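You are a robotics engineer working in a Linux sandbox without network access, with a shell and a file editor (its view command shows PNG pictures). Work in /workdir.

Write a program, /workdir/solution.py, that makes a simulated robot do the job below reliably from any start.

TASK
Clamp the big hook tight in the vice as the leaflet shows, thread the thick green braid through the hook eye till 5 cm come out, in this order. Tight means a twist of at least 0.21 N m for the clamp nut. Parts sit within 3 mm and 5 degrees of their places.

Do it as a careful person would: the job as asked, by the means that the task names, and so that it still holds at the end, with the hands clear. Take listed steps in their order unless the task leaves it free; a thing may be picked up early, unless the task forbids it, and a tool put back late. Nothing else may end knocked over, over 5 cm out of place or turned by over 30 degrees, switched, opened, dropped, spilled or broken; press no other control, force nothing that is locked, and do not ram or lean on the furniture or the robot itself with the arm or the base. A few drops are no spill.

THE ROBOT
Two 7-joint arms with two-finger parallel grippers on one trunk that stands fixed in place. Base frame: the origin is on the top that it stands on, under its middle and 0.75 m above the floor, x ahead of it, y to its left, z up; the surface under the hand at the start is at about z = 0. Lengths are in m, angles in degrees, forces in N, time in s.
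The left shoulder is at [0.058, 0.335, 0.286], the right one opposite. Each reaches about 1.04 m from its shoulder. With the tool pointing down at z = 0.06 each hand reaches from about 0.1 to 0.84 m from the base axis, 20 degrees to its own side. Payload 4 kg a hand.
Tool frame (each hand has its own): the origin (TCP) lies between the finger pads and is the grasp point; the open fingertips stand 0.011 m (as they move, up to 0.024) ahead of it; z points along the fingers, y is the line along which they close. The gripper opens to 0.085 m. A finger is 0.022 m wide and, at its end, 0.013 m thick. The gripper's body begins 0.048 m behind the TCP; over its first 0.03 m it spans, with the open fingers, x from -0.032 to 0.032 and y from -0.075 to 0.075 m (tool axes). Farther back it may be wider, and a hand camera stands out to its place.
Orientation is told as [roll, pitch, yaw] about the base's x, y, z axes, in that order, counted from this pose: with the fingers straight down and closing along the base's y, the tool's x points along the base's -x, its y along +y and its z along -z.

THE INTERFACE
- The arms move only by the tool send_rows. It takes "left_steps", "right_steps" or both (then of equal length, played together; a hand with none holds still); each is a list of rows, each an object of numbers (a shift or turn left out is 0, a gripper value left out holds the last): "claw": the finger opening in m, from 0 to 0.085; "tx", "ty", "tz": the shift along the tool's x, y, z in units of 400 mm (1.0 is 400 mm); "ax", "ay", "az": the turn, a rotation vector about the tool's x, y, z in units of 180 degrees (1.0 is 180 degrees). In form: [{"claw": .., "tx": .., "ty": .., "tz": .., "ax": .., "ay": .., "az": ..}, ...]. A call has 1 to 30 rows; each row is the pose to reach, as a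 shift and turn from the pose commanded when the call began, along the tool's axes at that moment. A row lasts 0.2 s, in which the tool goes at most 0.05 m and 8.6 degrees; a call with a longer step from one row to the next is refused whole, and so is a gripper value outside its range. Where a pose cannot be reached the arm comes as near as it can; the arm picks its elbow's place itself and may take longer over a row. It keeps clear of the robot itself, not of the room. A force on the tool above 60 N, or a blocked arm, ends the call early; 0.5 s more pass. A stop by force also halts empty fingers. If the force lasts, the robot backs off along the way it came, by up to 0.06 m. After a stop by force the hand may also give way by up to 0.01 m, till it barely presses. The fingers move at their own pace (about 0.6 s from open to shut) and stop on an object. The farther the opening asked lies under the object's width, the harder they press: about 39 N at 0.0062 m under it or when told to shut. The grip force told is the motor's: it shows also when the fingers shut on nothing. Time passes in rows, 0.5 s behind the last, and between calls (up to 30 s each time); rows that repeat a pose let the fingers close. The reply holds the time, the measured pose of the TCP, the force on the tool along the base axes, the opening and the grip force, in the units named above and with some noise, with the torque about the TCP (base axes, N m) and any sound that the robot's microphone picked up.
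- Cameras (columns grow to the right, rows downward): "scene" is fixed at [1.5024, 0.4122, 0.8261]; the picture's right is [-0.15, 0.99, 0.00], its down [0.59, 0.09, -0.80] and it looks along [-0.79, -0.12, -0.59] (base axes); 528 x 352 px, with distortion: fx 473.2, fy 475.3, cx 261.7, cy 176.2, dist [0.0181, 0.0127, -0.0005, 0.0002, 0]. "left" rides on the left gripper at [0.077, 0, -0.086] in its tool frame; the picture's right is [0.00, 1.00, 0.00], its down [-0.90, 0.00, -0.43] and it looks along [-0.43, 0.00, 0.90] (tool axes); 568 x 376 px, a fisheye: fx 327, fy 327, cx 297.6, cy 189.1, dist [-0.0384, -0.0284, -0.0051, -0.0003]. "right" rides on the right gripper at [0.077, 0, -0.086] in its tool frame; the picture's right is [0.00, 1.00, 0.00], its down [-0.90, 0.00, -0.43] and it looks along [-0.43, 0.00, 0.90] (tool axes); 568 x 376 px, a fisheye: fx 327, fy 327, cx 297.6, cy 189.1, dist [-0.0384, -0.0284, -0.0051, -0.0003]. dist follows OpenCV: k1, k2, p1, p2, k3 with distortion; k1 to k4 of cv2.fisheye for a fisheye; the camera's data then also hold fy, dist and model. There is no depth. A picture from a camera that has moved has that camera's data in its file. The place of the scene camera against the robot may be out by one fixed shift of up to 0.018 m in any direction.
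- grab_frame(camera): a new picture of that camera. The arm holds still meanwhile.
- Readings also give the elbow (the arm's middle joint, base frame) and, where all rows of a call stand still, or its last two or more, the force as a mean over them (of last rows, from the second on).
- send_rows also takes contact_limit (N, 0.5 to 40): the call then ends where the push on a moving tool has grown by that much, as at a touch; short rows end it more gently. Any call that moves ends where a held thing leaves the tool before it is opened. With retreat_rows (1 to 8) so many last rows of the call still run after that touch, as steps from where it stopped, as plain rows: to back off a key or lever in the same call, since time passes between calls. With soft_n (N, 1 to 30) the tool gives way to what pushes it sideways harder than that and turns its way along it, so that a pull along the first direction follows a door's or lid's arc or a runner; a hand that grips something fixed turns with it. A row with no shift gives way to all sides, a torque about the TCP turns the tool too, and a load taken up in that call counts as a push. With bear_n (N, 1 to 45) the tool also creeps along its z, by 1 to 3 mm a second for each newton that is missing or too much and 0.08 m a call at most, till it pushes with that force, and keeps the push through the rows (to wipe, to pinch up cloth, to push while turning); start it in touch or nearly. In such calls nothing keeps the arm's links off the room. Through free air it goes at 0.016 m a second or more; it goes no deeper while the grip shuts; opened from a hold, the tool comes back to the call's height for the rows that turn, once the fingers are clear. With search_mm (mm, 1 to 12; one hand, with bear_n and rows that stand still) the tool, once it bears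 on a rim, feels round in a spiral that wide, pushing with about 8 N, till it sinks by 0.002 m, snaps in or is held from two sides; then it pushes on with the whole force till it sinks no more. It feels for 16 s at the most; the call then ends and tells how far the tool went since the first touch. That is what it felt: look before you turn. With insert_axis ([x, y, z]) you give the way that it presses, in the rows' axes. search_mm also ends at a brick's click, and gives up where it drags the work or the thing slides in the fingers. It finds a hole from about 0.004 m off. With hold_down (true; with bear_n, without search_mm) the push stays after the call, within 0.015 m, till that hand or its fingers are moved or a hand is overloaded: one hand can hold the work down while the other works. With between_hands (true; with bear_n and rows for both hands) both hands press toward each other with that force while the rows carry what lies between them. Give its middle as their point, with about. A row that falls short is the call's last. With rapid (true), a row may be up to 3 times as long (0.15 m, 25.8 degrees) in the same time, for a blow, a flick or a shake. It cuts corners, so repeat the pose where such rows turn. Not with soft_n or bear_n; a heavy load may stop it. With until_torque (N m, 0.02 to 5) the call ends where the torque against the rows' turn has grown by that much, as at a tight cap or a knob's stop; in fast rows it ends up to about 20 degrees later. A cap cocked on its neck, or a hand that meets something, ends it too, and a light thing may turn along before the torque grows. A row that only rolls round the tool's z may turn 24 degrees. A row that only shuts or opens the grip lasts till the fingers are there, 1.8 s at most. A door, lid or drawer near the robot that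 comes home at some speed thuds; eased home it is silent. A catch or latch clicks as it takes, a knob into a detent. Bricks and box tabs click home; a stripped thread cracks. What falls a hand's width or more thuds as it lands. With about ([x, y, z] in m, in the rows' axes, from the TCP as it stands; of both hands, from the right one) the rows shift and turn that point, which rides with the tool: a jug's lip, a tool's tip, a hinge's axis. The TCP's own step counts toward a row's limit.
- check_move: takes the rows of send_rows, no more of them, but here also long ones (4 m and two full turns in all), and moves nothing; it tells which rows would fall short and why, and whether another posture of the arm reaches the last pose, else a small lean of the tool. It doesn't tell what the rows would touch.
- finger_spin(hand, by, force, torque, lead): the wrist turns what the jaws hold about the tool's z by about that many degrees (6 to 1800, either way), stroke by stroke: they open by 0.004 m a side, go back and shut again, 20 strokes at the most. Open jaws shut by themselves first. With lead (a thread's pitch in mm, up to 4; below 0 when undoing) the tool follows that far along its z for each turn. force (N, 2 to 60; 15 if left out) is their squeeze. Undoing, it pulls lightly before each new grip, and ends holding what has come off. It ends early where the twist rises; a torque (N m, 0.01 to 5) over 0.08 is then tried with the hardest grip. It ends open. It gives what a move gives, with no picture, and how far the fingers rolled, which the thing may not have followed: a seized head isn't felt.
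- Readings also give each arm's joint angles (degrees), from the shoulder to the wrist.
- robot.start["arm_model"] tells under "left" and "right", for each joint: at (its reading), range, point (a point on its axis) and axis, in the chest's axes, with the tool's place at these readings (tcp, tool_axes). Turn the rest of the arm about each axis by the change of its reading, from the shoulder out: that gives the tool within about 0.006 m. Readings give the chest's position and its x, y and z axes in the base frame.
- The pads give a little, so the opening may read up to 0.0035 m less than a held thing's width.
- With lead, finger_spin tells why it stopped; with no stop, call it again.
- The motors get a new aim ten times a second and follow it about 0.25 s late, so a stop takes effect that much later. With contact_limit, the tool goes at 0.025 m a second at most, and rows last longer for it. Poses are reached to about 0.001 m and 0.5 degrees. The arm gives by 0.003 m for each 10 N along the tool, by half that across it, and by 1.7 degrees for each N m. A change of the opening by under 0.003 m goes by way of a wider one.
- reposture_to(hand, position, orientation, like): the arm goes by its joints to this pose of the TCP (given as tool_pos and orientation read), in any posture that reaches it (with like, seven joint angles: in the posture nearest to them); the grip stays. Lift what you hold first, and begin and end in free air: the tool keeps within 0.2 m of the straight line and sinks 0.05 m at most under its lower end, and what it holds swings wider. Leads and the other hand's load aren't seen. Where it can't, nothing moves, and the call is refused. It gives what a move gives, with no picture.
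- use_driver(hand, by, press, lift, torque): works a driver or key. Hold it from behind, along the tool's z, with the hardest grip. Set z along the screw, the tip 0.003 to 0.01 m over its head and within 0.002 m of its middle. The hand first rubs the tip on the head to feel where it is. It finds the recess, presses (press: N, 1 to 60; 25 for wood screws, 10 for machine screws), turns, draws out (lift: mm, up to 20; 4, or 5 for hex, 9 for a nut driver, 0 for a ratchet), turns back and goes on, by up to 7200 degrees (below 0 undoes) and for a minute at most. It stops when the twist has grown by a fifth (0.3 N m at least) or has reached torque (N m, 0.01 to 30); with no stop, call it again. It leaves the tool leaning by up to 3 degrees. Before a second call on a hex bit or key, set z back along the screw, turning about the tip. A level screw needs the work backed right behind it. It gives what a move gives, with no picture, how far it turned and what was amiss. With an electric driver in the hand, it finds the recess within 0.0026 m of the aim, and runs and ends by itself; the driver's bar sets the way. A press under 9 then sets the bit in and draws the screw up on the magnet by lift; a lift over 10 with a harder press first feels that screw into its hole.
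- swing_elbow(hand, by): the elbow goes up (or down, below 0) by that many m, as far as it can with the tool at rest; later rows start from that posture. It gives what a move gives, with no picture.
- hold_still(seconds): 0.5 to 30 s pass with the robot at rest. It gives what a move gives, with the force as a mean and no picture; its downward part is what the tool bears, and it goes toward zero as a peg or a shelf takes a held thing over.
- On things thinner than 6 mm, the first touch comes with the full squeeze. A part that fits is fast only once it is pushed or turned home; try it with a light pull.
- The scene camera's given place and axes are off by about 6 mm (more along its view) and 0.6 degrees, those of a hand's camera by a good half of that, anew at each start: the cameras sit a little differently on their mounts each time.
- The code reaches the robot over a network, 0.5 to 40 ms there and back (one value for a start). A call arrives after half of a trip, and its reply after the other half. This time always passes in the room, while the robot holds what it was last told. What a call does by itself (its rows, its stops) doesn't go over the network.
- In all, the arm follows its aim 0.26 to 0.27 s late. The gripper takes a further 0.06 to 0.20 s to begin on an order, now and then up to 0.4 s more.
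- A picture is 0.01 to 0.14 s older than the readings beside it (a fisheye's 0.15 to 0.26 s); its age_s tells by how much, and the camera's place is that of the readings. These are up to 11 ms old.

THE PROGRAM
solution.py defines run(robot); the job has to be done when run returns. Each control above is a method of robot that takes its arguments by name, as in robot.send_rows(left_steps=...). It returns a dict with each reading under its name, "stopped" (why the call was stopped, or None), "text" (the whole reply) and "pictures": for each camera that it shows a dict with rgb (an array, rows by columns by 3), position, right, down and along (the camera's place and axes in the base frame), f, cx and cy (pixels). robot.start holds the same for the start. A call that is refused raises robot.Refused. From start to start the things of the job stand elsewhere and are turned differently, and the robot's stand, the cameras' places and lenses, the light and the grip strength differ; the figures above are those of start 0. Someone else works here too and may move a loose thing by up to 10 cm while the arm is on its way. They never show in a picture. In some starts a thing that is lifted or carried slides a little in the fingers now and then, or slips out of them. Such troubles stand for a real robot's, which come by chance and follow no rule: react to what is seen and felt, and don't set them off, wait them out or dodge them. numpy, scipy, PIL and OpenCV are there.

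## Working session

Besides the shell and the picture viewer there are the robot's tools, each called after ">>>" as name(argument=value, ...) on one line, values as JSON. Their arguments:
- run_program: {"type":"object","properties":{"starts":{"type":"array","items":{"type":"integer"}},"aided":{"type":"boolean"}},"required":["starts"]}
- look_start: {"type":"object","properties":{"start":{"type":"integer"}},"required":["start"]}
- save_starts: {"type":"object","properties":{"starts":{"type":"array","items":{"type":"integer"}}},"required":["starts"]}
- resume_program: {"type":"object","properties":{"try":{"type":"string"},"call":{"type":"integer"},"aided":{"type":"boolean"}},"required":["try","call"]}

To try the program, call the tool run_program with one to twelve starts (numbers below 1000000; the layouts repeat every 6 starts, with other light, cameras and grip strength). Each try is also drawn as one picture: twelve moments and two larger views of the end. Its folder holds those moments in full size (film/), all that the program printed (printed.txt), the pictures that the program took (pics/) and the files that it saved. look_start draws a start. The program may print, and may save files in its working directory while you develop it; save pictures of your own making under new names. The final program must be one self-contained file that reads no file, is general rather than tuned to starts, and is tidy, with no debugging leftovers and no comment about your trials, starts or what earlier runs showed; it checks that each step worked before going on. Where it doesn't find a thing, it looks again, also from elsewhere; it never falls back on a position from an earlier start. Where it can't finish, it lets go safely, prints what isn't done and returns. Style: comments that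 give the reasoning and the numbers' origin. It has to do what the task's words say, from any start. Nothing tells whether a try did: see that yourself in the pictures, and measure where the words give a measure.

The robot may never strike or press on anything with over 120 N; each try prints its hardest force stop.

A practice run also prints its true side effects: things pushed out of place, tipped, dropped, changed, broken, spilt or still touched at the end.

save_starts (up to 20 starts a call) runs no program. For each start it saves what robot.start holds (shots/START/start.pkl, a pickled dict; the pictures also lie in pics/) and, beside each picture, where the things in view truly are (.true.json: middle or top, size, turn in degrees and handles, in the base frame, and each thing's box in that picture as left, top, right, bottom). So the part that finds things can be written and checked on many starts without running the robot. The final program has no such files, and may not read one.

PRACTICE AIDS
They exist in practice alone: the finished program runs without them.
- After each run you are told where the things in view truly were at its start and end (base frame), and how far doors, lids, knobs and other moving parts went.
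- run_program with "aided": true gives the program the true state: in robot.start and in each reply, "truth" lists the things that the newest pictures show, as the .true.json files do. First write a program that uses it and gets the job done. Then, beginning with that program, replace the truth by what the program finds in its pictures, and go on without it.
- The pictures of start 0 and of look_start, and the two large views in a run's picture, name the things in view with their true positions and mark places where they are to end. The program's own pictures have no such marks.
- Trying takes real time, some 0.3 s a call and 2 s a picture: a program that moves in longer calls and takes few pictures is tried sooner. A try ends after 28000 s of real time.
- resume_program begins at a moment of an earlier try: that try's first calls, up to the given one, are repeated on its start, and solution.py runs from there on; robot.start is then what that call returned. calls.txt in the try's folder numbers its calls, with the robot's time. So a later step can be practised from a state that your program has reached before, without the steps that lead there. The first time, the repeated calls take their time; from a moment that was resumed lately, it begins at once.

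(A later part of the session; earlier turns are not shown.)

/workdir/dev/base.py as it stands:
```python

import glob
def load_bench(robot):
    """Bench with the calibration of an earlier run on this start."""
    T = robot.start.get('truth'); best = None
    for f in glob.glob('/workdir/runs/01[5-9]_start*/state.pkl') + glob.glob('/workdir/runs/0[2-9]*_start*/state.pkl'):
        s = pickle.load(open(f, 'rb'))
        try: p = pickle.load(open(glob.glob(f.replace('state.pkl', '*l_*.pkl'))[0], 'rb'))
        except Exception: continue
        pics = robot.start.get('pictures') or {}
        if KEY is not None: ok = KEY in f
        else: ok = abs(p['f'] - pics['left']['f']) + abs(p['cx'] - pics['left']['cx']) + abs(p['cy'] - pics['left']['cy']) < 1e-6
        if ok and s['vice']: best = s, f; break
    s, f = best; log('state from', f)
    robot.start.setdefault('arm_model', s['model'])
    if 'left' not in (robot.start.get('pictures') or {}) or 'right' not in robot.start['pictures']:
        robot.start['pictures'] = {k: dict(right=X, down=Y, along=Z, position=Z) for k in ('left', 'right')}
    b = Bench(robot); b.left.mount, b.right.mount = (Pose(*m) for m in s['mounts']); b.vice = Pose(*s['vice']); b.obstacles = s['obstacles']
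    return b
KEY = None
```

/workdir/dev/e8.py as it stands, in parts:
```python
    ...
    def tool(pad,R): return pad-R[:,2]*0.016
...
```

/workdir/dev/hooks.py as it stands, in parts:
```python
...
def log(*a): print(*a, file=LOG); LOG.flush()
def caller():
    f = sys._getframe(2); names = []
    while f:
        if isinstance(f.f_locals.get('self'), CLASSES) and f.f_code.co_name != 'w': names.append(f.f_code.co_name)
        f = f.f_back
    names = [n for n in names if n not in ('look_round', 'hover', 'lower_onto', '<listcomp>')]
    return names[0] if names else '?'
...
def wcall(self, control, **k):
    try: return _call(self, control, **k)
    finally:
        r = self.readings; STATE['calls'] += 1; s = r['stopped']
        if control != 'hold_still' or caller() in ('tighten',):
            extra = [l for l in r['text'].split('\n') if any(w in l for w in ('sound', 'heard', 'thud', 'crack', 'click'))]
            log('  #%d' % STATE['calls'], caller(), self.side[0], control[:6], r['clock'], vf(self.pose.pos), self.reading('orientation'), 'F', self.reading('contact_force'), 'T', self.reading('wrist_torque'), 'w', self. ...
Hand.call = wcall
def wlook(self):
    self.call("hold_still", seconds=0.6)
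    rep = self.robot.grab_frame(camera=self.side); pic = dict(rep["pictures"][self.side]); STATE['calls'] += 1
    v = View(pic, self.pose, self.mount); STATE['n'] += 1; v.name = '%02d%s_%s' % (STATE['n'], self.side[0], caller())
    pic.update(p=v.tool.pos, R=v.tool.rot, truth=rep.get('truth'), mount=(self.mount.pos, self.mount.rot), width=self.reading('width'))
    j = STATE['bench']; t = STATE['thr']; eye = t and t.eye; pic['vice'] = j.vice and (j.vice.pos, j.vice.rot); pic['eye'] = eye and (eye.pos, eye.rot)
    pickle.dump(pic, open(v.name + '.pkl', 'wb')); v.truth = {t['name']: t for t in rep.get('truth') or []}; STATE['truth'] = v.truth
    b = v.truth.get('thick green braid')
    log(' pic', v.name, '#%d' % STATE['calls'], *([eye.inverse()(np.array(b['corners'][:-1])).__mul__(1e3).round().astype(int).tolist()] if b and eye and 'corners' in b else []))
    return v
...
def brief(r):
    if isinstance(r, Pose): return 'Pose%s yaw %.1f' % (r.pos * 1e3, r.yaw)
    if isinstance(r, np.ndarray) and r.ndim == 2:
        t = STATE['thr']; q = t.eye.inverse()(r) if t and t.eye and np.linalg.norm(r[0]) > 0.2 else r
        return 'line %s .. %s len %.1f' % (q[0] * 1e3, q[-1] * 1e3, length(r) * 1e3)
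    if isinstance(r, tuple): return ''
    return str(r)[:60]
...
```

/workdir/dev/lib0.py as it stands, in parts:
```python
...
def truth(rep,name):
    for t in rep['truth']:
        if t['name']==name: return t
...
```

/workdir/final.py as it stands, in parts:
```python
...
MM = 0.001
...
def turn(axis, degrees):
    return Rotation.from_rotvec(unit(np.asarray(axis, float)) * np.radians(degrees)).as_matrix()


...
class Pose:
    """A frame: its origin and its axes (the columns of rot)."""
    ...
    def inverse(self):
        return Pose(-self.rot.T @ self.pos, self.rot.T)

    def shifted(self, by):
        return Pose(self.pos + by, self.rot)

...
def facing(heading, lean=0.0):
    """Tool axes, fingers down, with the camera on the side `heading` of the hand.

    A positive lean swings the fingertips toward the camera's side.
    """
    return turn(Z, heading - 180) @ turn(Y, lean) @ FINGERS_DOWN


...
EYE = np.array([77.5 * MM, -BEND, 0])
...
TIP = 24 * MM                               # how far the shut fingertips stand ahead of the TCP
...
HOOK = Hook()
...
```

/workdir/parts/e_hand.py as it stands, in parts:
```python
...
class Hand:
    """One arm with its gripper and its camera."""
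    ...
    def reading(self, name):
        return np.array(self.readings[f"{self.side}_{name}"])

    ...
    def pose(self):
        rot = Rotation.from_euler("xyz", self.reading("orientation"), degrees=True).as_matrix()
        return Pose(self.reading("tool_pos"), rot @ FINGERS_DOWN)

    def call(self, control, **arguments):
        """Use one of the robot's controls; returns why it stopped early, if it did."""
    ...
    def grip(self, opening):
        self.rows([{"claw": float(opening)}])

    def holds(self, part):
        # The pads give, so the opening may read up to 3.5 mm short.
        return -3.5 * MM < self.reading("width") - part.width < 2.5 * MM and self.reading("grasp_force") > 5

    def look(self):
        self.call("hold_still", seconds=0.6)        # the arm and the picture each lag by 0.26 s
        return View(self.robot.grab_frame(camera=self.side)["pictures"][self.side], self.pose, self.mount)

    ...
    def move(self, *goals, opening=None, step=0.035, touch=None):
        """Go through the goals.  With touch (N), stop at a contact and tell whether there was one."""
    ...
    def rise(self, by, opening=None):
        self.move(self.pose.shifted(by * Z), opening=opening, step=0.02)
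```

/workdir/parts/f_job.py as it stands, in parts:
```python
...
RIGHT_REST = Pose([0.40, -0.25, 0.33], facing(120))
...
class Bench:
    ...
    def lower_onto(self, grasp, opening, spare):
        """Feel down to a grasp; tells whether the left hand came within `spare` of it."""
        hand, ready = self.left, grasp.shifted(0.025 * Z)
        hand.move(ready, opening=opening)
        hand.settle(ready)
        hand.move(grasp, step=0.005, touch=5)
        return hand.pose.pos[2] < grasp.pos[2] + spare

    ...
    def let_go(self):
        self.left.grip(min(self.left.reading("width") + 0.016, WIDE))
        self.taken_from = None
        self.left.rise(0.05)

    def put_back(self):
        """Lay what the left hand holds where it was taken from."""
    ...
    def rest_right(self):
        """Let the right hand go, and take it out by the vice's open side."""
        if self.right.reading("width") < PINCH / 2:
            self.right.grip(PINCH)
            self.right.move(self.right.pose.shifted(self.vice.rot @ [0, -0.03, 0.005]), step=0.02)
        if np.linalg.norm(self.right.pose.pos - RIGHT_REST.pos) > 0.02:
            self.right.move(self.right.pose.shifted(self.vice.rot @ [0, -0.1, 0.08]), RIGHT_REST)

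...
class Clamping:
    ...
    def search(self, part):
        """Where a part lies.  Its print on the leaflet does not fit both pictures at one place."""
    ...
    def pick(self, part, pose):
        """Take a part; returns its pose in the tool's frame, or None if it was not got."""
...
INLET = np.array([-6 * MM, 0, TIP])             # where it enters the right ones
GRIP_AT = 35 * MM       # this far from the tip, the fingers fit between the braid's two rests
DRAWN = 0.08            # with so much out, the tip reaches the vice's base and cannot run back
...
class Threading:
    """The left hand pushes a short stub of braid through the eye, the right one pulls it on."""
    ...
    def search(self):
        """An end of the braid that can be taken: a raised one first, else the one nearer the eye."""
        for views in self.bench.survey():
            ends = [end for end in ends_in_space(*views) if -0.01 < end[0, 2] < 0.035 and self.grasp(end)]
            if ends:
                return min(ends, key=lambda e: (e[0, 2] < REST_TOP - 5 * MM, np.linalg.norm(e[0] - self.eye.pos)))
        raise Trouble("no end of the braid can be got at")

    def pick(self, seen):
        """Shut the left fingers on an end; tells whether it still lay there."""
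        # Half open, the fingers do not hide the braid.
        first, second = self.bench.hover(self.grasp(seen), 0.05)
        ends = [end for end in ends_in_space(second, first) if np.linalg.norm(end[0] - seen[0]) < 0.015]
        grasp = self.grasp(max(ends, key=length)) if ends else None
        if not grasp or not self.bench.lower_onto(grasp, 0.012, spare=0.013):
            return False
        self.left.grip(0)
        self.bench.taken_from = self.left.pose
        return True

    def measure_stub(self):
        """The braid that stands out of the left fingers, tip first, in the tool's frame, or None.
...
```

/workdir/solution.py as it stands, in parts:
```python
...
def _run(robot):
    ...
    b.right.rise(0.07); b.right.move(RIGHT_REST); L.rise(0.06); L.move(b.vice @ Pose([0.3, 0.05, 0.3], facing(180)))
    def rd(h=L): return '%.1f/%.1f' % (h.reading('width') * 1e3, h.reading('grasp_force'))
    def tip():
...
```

View /workdir/v/a.png

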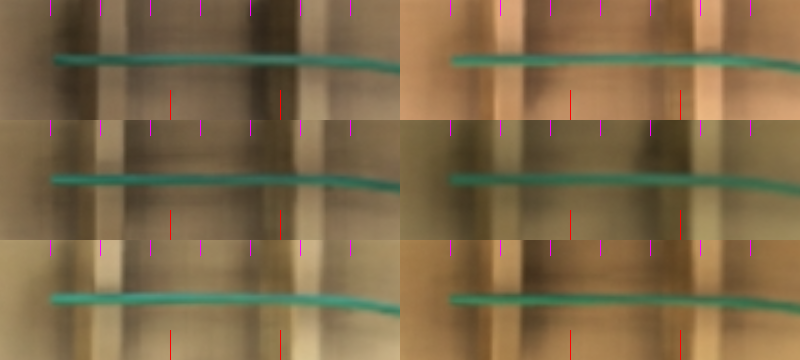

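```bash
cd /workdir && python - <<'E'
def sub(f,a,b):
    s=open(f).read(); assert s.count(a)==1,(f,a,s.count(a)); open(f,'w').write(s.replace(a,b))
f='/workdir/parts/e_hand.py'
sub(f,'''    def holds(self, part):''','''    def nip(self):
        """Close lightly on the braid; tells whether it is between the fingers.

        Fully shut, they crush and kink it.  1.7 mm is the least opening that does not count as
        shut, and they land up to 1 mm off it; so they try until they feel the 2 mm braid or pass it.
        """
        for _ in range(20):
            self.grip(6.5 * MM)
            self.grip(1.7 * MM)
            self.call("hold_still", seconds=0.6)
            if self.reading("grasp_force") > 1.2:       # empty fingers read up to 0.4 N
                return True
            if self.reading("width") < 1.1 * MM:
                break
        return False

    def holds(self, part):''')
f='/workdir/parts/f_job.py'
sub(f,'GRIP_AT = 35 * MM ','GRIP_AT = 34 * MM ')
sub(f,'''        if not grasp or not self.bench.lower_onto(grasp, 0.012, spare=0.013):
            return False
        self.left.grip(0)
        self.bench.taken_from = self.left.pose
        return True
''','''        if grasp and self.bench.lower_onto(grasp, 0.012, spare=0.013) and self.left.nip():
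            self.bench.taken_from = self.left.pose
            return True
        self.bench.let_go()
        return False
''')
f='/workdir/dev/hooks.py'
sub(f,'''        if control != 'hold_still' or caller() in ('tighten',):''','''        if sys._getframe(1).f_code.co_name == 'nip': STATE.setdefault('nip', []).append('%.1f/%.1f' % (self.reading('width') * 1e3, self.reading('grasp_force')))
        elif sys._getframe(3).f_code.co_name == 'nip': pass
        elif control != 'hold_still' or caller() in ('tighten',):''')
sub(f,'''def wlook(self):''','''_nip = Hand.nip
def wnip(self):
    STATE['nip'] = []; r = _nip(self); log('STEP nip', self.side, r, *STATE['nip']); return r
Hand.nip = wnip
def wlook(self):''')
sub(f,'''    if isinstance(r, tuple): return \'\'''','''    if isinstance(r, (tuple, list)): return len(r)''')
E
cat > dev/x1.py <<'E'
def _run(robot):
    b = load_bench(robot); t = Threading(b); L = b.left
    b.right.rise(0.07); b.right.move(RIGHT_REST); L.rise(0.06); L.move(b.vice @ Pose([0.3, 0.05, 0.3], facing(180)))
    def rd(h=L): return '%.1f/%.1f' % (h.reading('width') * 1e3, h.reading('grasp_force'))
    def tip():
        v = L.look(); c = np.array(v.truth['thick green braid']['corners']); tip = c[np.argmin(np.linalg.norm(c - v.tool(TIP * Z + 0.035 * X), axis=1))]
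        return (v.tool.inverse()(tip) * 1e3).round().astype(int).tolist()
    t.eye = b.vice @ HOOK.seat @ Pose(EYE)
    for place in ([0.27, 0.0, 0.036], [0.17, -0.06, 0.027], [0.30, 0.02, 0.036], [0.2, 0.0, 0.036], None):
        try:
            seen = t.search(); ok = t.pick(seen); print(brief(seen), ok, 'z %.1f' % (L.pose.pos[2] * 1e3), *STATE.get('nip', []))
            if not ok: continue
            s = t.measure_stub(); a = rd()
            L.move(L.pose.shifted(0.03 * Z) @ Pose(0 * Z, turn(Z, 45)), L.pose); print('  ', brief(s), a, tip(), rd())
            b.rest_right()
            if place: b.taken_from = b.vice @ Pose(place, facing(-60)); b.put_back()
        except Trouble as e: print('  ', e); b.let_go()
E
./mk.sh dev/hooks.py dev/base.py dev/x1.py
```

```text
(no output)
```

>>> run_program(starts=[25,27], aided=true)

```text
start 25: the program ran to its end; ended at 288 s after 217 calls; force stops 0; side effects: none; picture: runs/019_start25/film.png
truly, at the start (base frame, m): big hook middle [0.67, 0.288, 0.023], turned 44.0 degrees; clamp disc middle [0.752, 0.368, 0.015], turned 44.0 degrees; clamp nut middle [0.803, 0.417, 0.019], turned 44.0 degrees; thick green braid middle [0.637, 0.397, 0.012]; hook eye top [0.715, 0.305, 0.023], turned 44.0 degrees; kitchen scale tare button middle [0.517, 0.423, 0.019], slid to -0.0 (shut 0.0, open 0.002); kitchen scale middle [0.417, 0.445, 0.009], turned 45.0 degrees; vice leaflet middle [0.227, 0.182, 0.133], turned 38.0 degrees; rubber stamp middle [0.431, 0.629, 0.039], turned 135.0 degrees; tying vice middle [0.495, 0.177, 0.053], turned 45.0 degrees; lid middle [0.279, 0.633, 0.059], turned 45.0 degrees; batch card middle [0.601, 0.566, 0.0], turned 49.0 degrees; batch card middle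 [0.527, 0.647, 0.0], turned 45.0 degrees; rig tub middle [0.279, 0.633, 0.03], turned 45.0 degrees; vice parts board middle [0.685, 0.38, 0.011], turned 44.0 degrees; ink pad middle [0.453, 0.742, 0.008], turned 45.0 degrees
truly, at the end (base frame, m): big hook middle [0.67, 0.288, 0.023], turned 44.0 degrees; clamp disc middle [0.752, 0.368, 0.015], turned 44.0 degrees; clamp nut middle [0.803, 0.417, 0.019], turned 44.0 degrees; thick green braid middle [0.631, 0.369, 0.01]; hook eye top [0.715, 0.305, 0.023], turned 44.0 degrees; vice parts board middle [0.685, 0.38, 0.011], turned 44.0 degrees; kitchen scale tare button middle [0.517, 0.423, 0.019], slid to -0.0 (shut 0.0, open 0.002); batch card middle [0.601, 0.566, 0.0], turned 49.0 degrees; tying vice middle [0.495, 0.177, 0.053], turned 45.0 degrees; kitchen scale middle [0.417, 0.445, 0.009], turned 45.0 degrees; batch card middle [0.527, 0.647, 0.0], turned 45.0 degrees; rubber stamp middle [0.431, 0.629, 0.039], turned 135.0 degrees; ink pad middle [0.453, 0.742, 0.008], turned 45.0 degrees
truly, parts that move: kitchen scale tare button slides from 0 (shut) to 2 (open) mm: -0 at the start, -0 to -0 on the way, -0 at the end; ink pad lid turns from 0 (shut) to 180 (open) degrees: 180 at the start, 180 to 180 on the way, 180 at the end
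line [360.55  69.81 -59.19] .. [149.69  49.06 -72.89] len 216.0 True z 33.1 1.8/0.0 2.4/0.1 2.1/0.1 2.3/0.1 1.8/0.1 1.5/1.2 1.9/0.2 1.7/0.2 1.3/2.4
   line [32.96 -2.24 18.86] .. [10.69  1.72 10.58] len 24.6 1.3/1.8 [34, -3, 21] 1.3/1.5
line [210.22  -9.94 -72.84] .. [153.76  67.16 -50.09] len 140.8 False z 84.7 1.1/0.2 1.6/0.1 2.2/0.0 1.2/1.2 2.0/0.1 1.3/0.1 2.5/0.0 2.5/0.0 1.7/0.0 1.5/0.0 1.2/0.2 1.1/0.1 1.8/0.0 1.5/0.1 1.1/0.9 2.0/0.1 1.0/0.1
line [212.16  -8.24 -71.31] .. [162.67  21.57 -62.38] len 80.3 True z 33.3 1.6/0.1 1.7/0.0 1.2/1.5
   None 1.2/0.8 [7, -6, 61] 1.2/1.3
line [233.28   6.64 -83.37] .. [196.47  38.16 -85.72] len 87.4 False z 111.4 1.6/0.1 1.7/0.0 1.2/1.5
line [231.49   6.11 -80.13] .. [194.91  41.21 -72.78] len 76.0 False z 84.2 1.6/0.1 1.7/0.0 1.2/1.5

start 27: the program ran to its end; ended at 372 s after 276 calls; force stops 0; side effects: none; picture: runs/019_start27/film.png
truly, at the start (base frame, m): big hook middle [0.659, 0.254, 0.023], turned 44.0 degrees; clamp disc middle [0.742, 0.334, 0.015], turned 44.0 degrees; clamp nut middle [0.792, 0.383, 0.019], turned 44.0 degrees; thick green braid middle [0.627, 0.364, 0.012]; hook eye top [0.704, 0.272, 0.023], turned 44.0 degrees; kitchen scale tare button middle [0.517, 0.423, 0.019], slid to -0.0 (shut 0.0, open 0.002); kitchen scale middle [0.417, 0.445, 0.009], turned 45.0 degrees; rubber stamp middle [0.431, 0.629, 0.039], turned 135.0 degrees; vice leaflet middle [0.222, 0.18, 0.133], turned 40.0 degrees; batch card middle [0.601, 0.566, 0.0], turned 49.0 degrees; tying vice middle [0.495, 0.177, 0.053], turned 45.0 degrees; lid middle [0.279, 0.633, 0.059], turned 45.0 degrees; batch card middle [0.527, 0.647, 0.0], turned 45.0 degrees; vice parts board middle [0.675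, 0.346, 0.011], turned 44.0 degrees; rig tub middle [0.279, 0.633, 0.03], turned 45.0 degrees; ink pad middle [0.453, 0.742, 0.008], turned 45.0 degrees
truly, at the end (base frame, m): big hook middle [0.651, 0.252, 0.023], turned 47.0 degrees; clamp disc middle [0.742, 0.334, 0.015], turned 44.0 degrees; clamp nut middle [0.792, 0.383, 0.019], turned 44.0 degrees; thick green braid middle [0.603, 0.269, 0.011]; hook eye top [0.696, 0.272, 0.023], turned 47.0 degrees; vice parts board middle [0.675, 0.346, 0.011], turned 44.0 degrees; kitchen scale tare button middle [0.517, 0.423, 0.019], slid to -0.0 (shut 0.0, open 0.002); tying vice middle [0.495, 0.177, 0.053], turned 45.0 degrees; kitchen scale middle [0.417, 0.445, 0.009], turned 45.0 degrees; batch card middle [0.601, 0.566, 0.0], turned 49.0 degrees; batch card middle [0.527, 0.647, 0.0], turned 45.0 degrees; rubber stamp middle [0.431, 0.629, 0.039], turned 135.0 degrees; vice leaflet middle [0.222, 0.18, 0.133], turned 40.0 degrees
truly, parts that move: kitchen scale tare button slides from 0 (shut) to 2 (open) mm: -0 at the start, -0 to -0 on the way, -0 at the end; ink pad lid turns from 0 (shut) to 180 (open) degrees: 180 at the start, 180 to 180 on the way, 180 at the end
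line [334.63  52.77 -61.23] .. [133.11  29.58 -72.13] len 206.2 True z 33.2 2.3/0.2 2.5/0.2 1.6/0.2 1.3/0.0 1.6/0.5 1.6/2.8
   line [33.11 -1.13 13.32] .. [8.11 0.66 9.85] len 25.5 1.6/2.2 [34, -2, 16] 1.6/2.1
line [211.48  -8.05 -69.73] .. [193.17  21.91 -74.25] len 36.6 True z 34.8 1.5/1.2 1.4/7.2
   line [32.73 -2.27 33.94] .. [ 8.55  0.57 19.28] len 28.9 1.4/7.3 [34, -4, 35] 1.4/7.1
line [206.57  88.07 -68.55] .. [132.34  46.29 -72.26] len 109.9 True z 33.1 1.2/1.1 1.8/0.1 2.1/0.1 1.2/0.6 2.3/0.0 2.1/0.1 1.6/0.0 1.9/0.1 1.8/0.1 1.3/0.7 1.7/0.1 1.1/0.2 1.1/0.0 1.2/1.3
   None 1.2/0.6 [33, -5, 35] 1.2/0.3
line [240.38   8.93 -68.67] .. [205.09  56.19 -61.4 ] len 64.2 True z 33.3 1.1/0.8 1.8/0.0 2.2/0.1 2.6/0.0 2.4/0.0 1.1/1.3
   None 1.1/1.2 [-57, -21, 100] 1.1/1.2
line [146.27 -11.83 -62.05] .. [136.3   44.28 -61.6 ] len 57.3 False z 83.0 2.2/0.1 1.2/1.1 1.3/0.3 2.1/0.0 1.6/0.4 2.3/0.0 1.0/1.0
```

```bash
cd /workdir; ls; wc -l parts/*.py dev/*.py; cat mk.sh
```

```text
dev
final.py
mk.sh
parts
parts_014
pics
runs
shots
solution.py
start0
v
    89 parts/a_head.py
   294 parts/b_vision.py
   144 parts/c_find.py
    93 parts/d_braid.py
   172 parts/e_hand.py
   513 parts/f_job.py
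    20 dev/base.py
    29 dev/clear.py
    30 dev/e1.py
    56 dev/e10.py
    28 dev/e2.py
    35 dev/e3.py
    10 dev/e4.py
    25 dev/e5.py
    10 dev/e6.py
    12 dev/e7.py
    41 dev/e8.py
    18 dev/e9.py
    76 dev/geo.py
    88 dev/hooks.py
   120 dev/lib0.py
    16 dev/mont.py
    35 dev/off.py
    58 dev/t1.py
    66 dev/t10.py
    32 dev/t11.py
    32 dev/t12.py
    20 dev/t13.py
    15 dev/t14.py
    13 dev/t15.py
    13 dev/t16.py
    10 dev/t17.py
    18 dev/t18.py
    12 dev/t19.py
    15 dev/t2.py
     9 dev/t3.py
    18 dev/t4.py
    18 dev/t5.py
    10 dev/t6.py
    18 dev/t7.py
    11 dev/t8.py
    27 dev/t9.py
    17 dev/x1.py
  2386 total
#!/bin/bash
cd /workdir; cat parts/a_head.py parts/b_vision.py parts/c_find.py parts/d_braid.py parts/e_hand.py parts/f_job.py > final.py
cat final.py "$@" > solution.py; python -m pyflakes final.py 2>/dev/null; python -c "import ast;ast.parse(open('solution.py').read())"
```

```bash
cd /workdir; cat parts/a_head.py parts/e_hand.py
```

```text
"""Clamp the big hook in the tying vice, then thread the green braid through its eye.

The left hand lays the hook round the vice's boss, puts disc and nut on the stud, spins the
nut tight and pushes the braid's tip through the eye; the right hand pulls the braid on.
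Every place comes from the hand cameras.  Lengths are in m, angles in degrees.
"""
import cv2
import numpy as np
from scipy.optimize import least_squares
from scipy.signal import savgol_filter
from scipy.sparse.csgraph import dijkstra
from scipy.spatial import KDTree
from scipy.spatial.transform import Rotation

X, Y, Z = np.eye(3)
MM = 0.001


class Trouble(Exception):
    """A step that cannot be finished."""


class Slipped(Trouble):
    """The held thing has left the fingers."""


# ---------------------------------------------------------------- geometry

def unit(vector):
    return vector / np.maximum(np.linalg.norm(vector, axis=-1, keepdims=True), 1e-12)


def turn(axis, degrees):
    return Rotation.from_rotvec(unit(np.asarray(axis, float)) * np.radians(degrees)).as_matrix()


def bearing(vector):
    return float(np.degrees(np.arctan2(vector[1], vector[0])))


def angle_between(a, b):
    return float(np.degrees(np.arccos(np.clip(unit(a) @ unit(b), -1, 1))))


class Pose:
    """A frame: its origin and its axes (the columns of rot)."""

    def __init__(self, pos, rot=None):
        self.pos = np.array(pos, float)
        self.rot = np.eye(3) if rot is None else np.array(rot, float)

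    def __call__(self, points):
        """Points of this frame, told in the outer frame."""
        return np.asarray(points) @ self.rot.T + self.pos

    def __matmul__(self, other):
        return Pose(self(other.pos), self.rot @ other.rot)

    def inverse(self):
        return Pose(-self.rot.T @ self.pos, self.rot.T)

    def shifted(self, by):
        return Pose(self.pos + by, self.rot)

    def nudged(self, step):
        """Shifted by step[:3] and turned by the rotation vector step[3:6], in its own axes."""
        return self @ Pose(step[:3], Rotation.from_rotvec(step[3:6]).as_matrix())

    @property
    def yaw(self):
        return bearing(self.rot[:, 0])


def holding(point, at, rot):
    """The pose with axes rot whose own point `point` lies at the place `at`."""
    return Pose(at - rot @ point, rot)


FINGERS_DOWN = np.diag([-1.0, 1.0, -1.0])       # the tool's axes at orientation [0, 0, 0]


def facing(heading, lean=0.0):
    """Tool axes, fingers down, with the camera on the side `heading` of the hand.

    A positive lean swings the fingertips toward the camera's side.
    """
    return turn(Z, heading - 180) @ turn(Y, lean) @ FINGERS_DOWN


# ---------------------------------------------------------------- the hands

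WIDE = 0.085
CLEAR = 0.17        # at this TCP height fingers and load pass 30 mm over the nut on the vice


def straight(start, goal, step, extra_turns):
    """Poses a row apart from start to goal, with so many more full turns about the tool's z."""
    change = start.rot.T @ goal.rot
    swing_axis, swing = np.cross(Z, change[:, 2]), angle_between(Z, change[:, 2])
    roll = bearing((turn(swing_axis, -swing) @ change)[:, 0]) + 360 * extra_turns
    count = int(max(np.linalg.norm(goal.pos - start.pos) / step, np.hypot(swing, roll) / 8)) + 1
    return [Pose(start.pos + part * (goal.pos - start.pos),
                 start.rot @ turn(swing_axis, part * swing) @ turn(Z, part * roll))
            for part in np.arange(1, count + 1) / count]


def hand_gap(tool, opening, points):
    """The least distance from these points to boxes round the gripper."""
    half = opening / 2 / MM
    boxes = np.array([[[-11, -13 - half, -18], [11, 13 + half, 24]],        # fingers
                      [[-16, -31 - half, -35], [16, 31 + half, -18]],       # their links
                      [[-32, -78, -320], [32, 78, -35]],                    # body
                      [[-57, -48, -174], [100, 48, -85]]]) * MM             # camera
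    local = tool.inverse()(points)[:, None]
    return np.linalg.norm(local - np.clip(local, boxes[:, 0], boxes[:, 1]), axis=2).min()


class Hand:
    """One arm with its gripper and its camera."""

    def __init__(self, robot, side, readings):
        """readings is shared by both hands and always holds the newest reply."""
        self.robot, self.side, self.readings = robot, side, readings
        self.model = robot.start["arm_model"][side]
        self.chest = Pose(readings["chest position"], np.transpose(readings["chest axes"]))
        self.shoulder = self.chest(self.model["point"][1])
        self.mount = self.pose.inverse() @ told_camera(robot.start["pictures"][side])

    def reading(self, name):
        return np.array(self.readings[f"{self.side}_{name}"])

    @property
    def pose(self):
        rot = Rotation.from_euler("xyz", self.reading("orientation"), degrees=True).as_matrix()
        return Pose(self.reading("tool_pos"), rot @ FINGERS_DOWN)

    def call(self, control, **arguments):
        """Use one of the robot's controls; returns why it stopped early, if it did."""
        try:
            self.readings.update(getattr(self.robot, control)(**arguments))
        except self.robot.Refused as refusal:
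            raise Trouble(refusal) from refusal
        stopped = self.readings["stopped"]
        if stopped and "left the tool" in stopped:
            raise Slipped(stopped)
        return stopped

    def rows(self, rows, **options):
        return self.call("send_rows", **{self.side + "_steps": rows}, **options)

    def grip(self, opening):
        self.rows([{"claw": float(opening)}])

    def nip(self):
        """Close lightly on the braid; tells whether it is between the fingers.

        Fully shut, they crush and kink it.  1.7 mm is the least opening that does not count as
        shut, and they land up to 1 mm off it; so they try until they feel the 2 mm braid or pass it.
        """
        for _ in range(20):
            self.grip(6.5 * MM)
            self.grip(1.7 * MM)
            self.call("hold_still", seconds=0.6)
            if self.reading("grasp_force") > 1.2:       # empty fingers read up to 0.4 N
                return True
            if self.reading("width") < 1.1 * MM:
                break
        return False

    def holds(self, part):
        # The pads give, so the opening may read up to 3.5 mm short.
        return -3.5 * MM < self.reading("width") - part.width < 2.5 * MM and self.reading("grasp_force") > 5

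    def look(self):
        self.call("hold_still", seconds=0.6)        # the arm and the picture each lag by 0.26 s
        return View(self.robot.grab_frame(camera=self.side)["pictures"][self.side], self.pose, self.mount)

    def look_twice(self, goal, aside, opening):
        """A picture from so far beside the goal, and one from the goal."""
        self.travel(goal @ Pose(aside * Y), opening=opening)
        first = self.look()
        self.move(goal)
        return first, self.look()

    def looking_at(self, point, rot, distance, upward=0.0):
        """The tool's pose that shows a point so many degrees above the picture's middle."""
        return holding(self.mount(turn(X, upward) @ Z * distance), point, rot)

    def reaches(self, tool):
        """The wrist lies 0.31 m behind the TCP and gets 0.735 m from the shoulder."""
        return np.linalg.norm(tool(-0.31 * Z) - self.shoulder) < 0.725

    def joints_after(self, joints, path):
        """Where the joints stand after a path, by the arm's model."""
        for goal in path:
            for _ in range(3):
                link, axes, points = self.chest, [], []
                for axis, point, angle in zip(self.model["axis"], self.model["point"], joints - self.model["at"]):
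                    axes.append(link.rot @ axis)
                    points.append(link(point))
                    link = link @ holding(np.array(point), np.array(point), turn(axis, angle))
                tool = link @ Pose(self.model["tcp"], np.transpose(self.model["tool_axes"]))
                miss = np.r_[goal.pos - tool.pos, Rotation.from_matrix(goal.rot @ tool.rot.T).as_rotvec()]
                slopes = np.hstack([np.cross(axes, tool.pos - np.array(points)), axes]).T
                joints = joints + np.degrees(slopes.T @ np.linalg.solve(slopes @ slopes.T + 1e-4 * np.eye(6), miss))
        return joints

    def plan(self, goals, step):
        """Straight legs through the goals, each rolling the way that the wrist has room for."""
        path, joints = [self.pose], self.reading("joint angles")
        for goal in goals:
            options = []
            for extra_turns in (0, -1, 1):
                leg = straight(path[-1], goal, step, extra_turns)
                after = self.joints_after(joints, leg)
                options.append((abs(after[6]), extra_turns, leg, after))
                if abs(after[6]) < 168:             # the last joint ends at 175
                    break
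            _, _, leg, joints = min(options)
            path += leg
        return path

    def move(self, *goals, opening=None, step=0.035, touch=None):
        """Go through the goals.  With touch (N), stop at a contact and tell whether there was one."""
        path = self.plan(goals, step)
        # Rows count from the call's first pose; 20 of them turn by less than half a turn.
        for first in range(0, len(path) - 1, 20):
            rows = []
            for pose in path[first + 1:first + 21]:
                change = path[first].inverse() @ pose
                numbers = np.r_[change.pos / 0.4, Rotation.from_matrix(change.rot).as_rotvec() / np.pi]
                rows.append(dict(zip(("tx", "ty", "tz", "ax", "ay", "az"), numbers.tolist())))
                if opening is not None:
                    rows[-1]["claw"] = float(opening)
            stopped = self.rows(rows, **({"contact_limit": touch} if touch else {}))
            if stopped and touch:
                return True
            if stopped:
                raise Trouble(stopped)
        return False

    def travel(self, goal, opening=None, step=0.035):
        """Up, over and down."""
        here = self.pose
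        self.move(here.shifted(max(CLEAR - here.pos[2], 0) * Z), goal.shifted(max(CLEAR - goal.pos[2], 0) * Z),
                  goal, opening=opening, step=step)

    def settle(self, goal):
        """Take out what is left of a move's error; the joints' play would overshoot a full step."""
        for _ in range(3):
            here = self.pose
            if np.linalg.norm(goal.pos - here.pos) < 0.4 * MM:
                return
            self.move(Pose(here.pos + 0.7 * (goal.pos - here.pos), goal.rot))
        if np.linalg.norm(goal.pos - self.pose.pos) > 2 * MM:
            raise Trouble(f"the {self.side} hand does not get to its place")

    def rise(self, by, opening=None):
        self.move(self.pose.shifted(by * Z), opening=opening, step=0.02)
```

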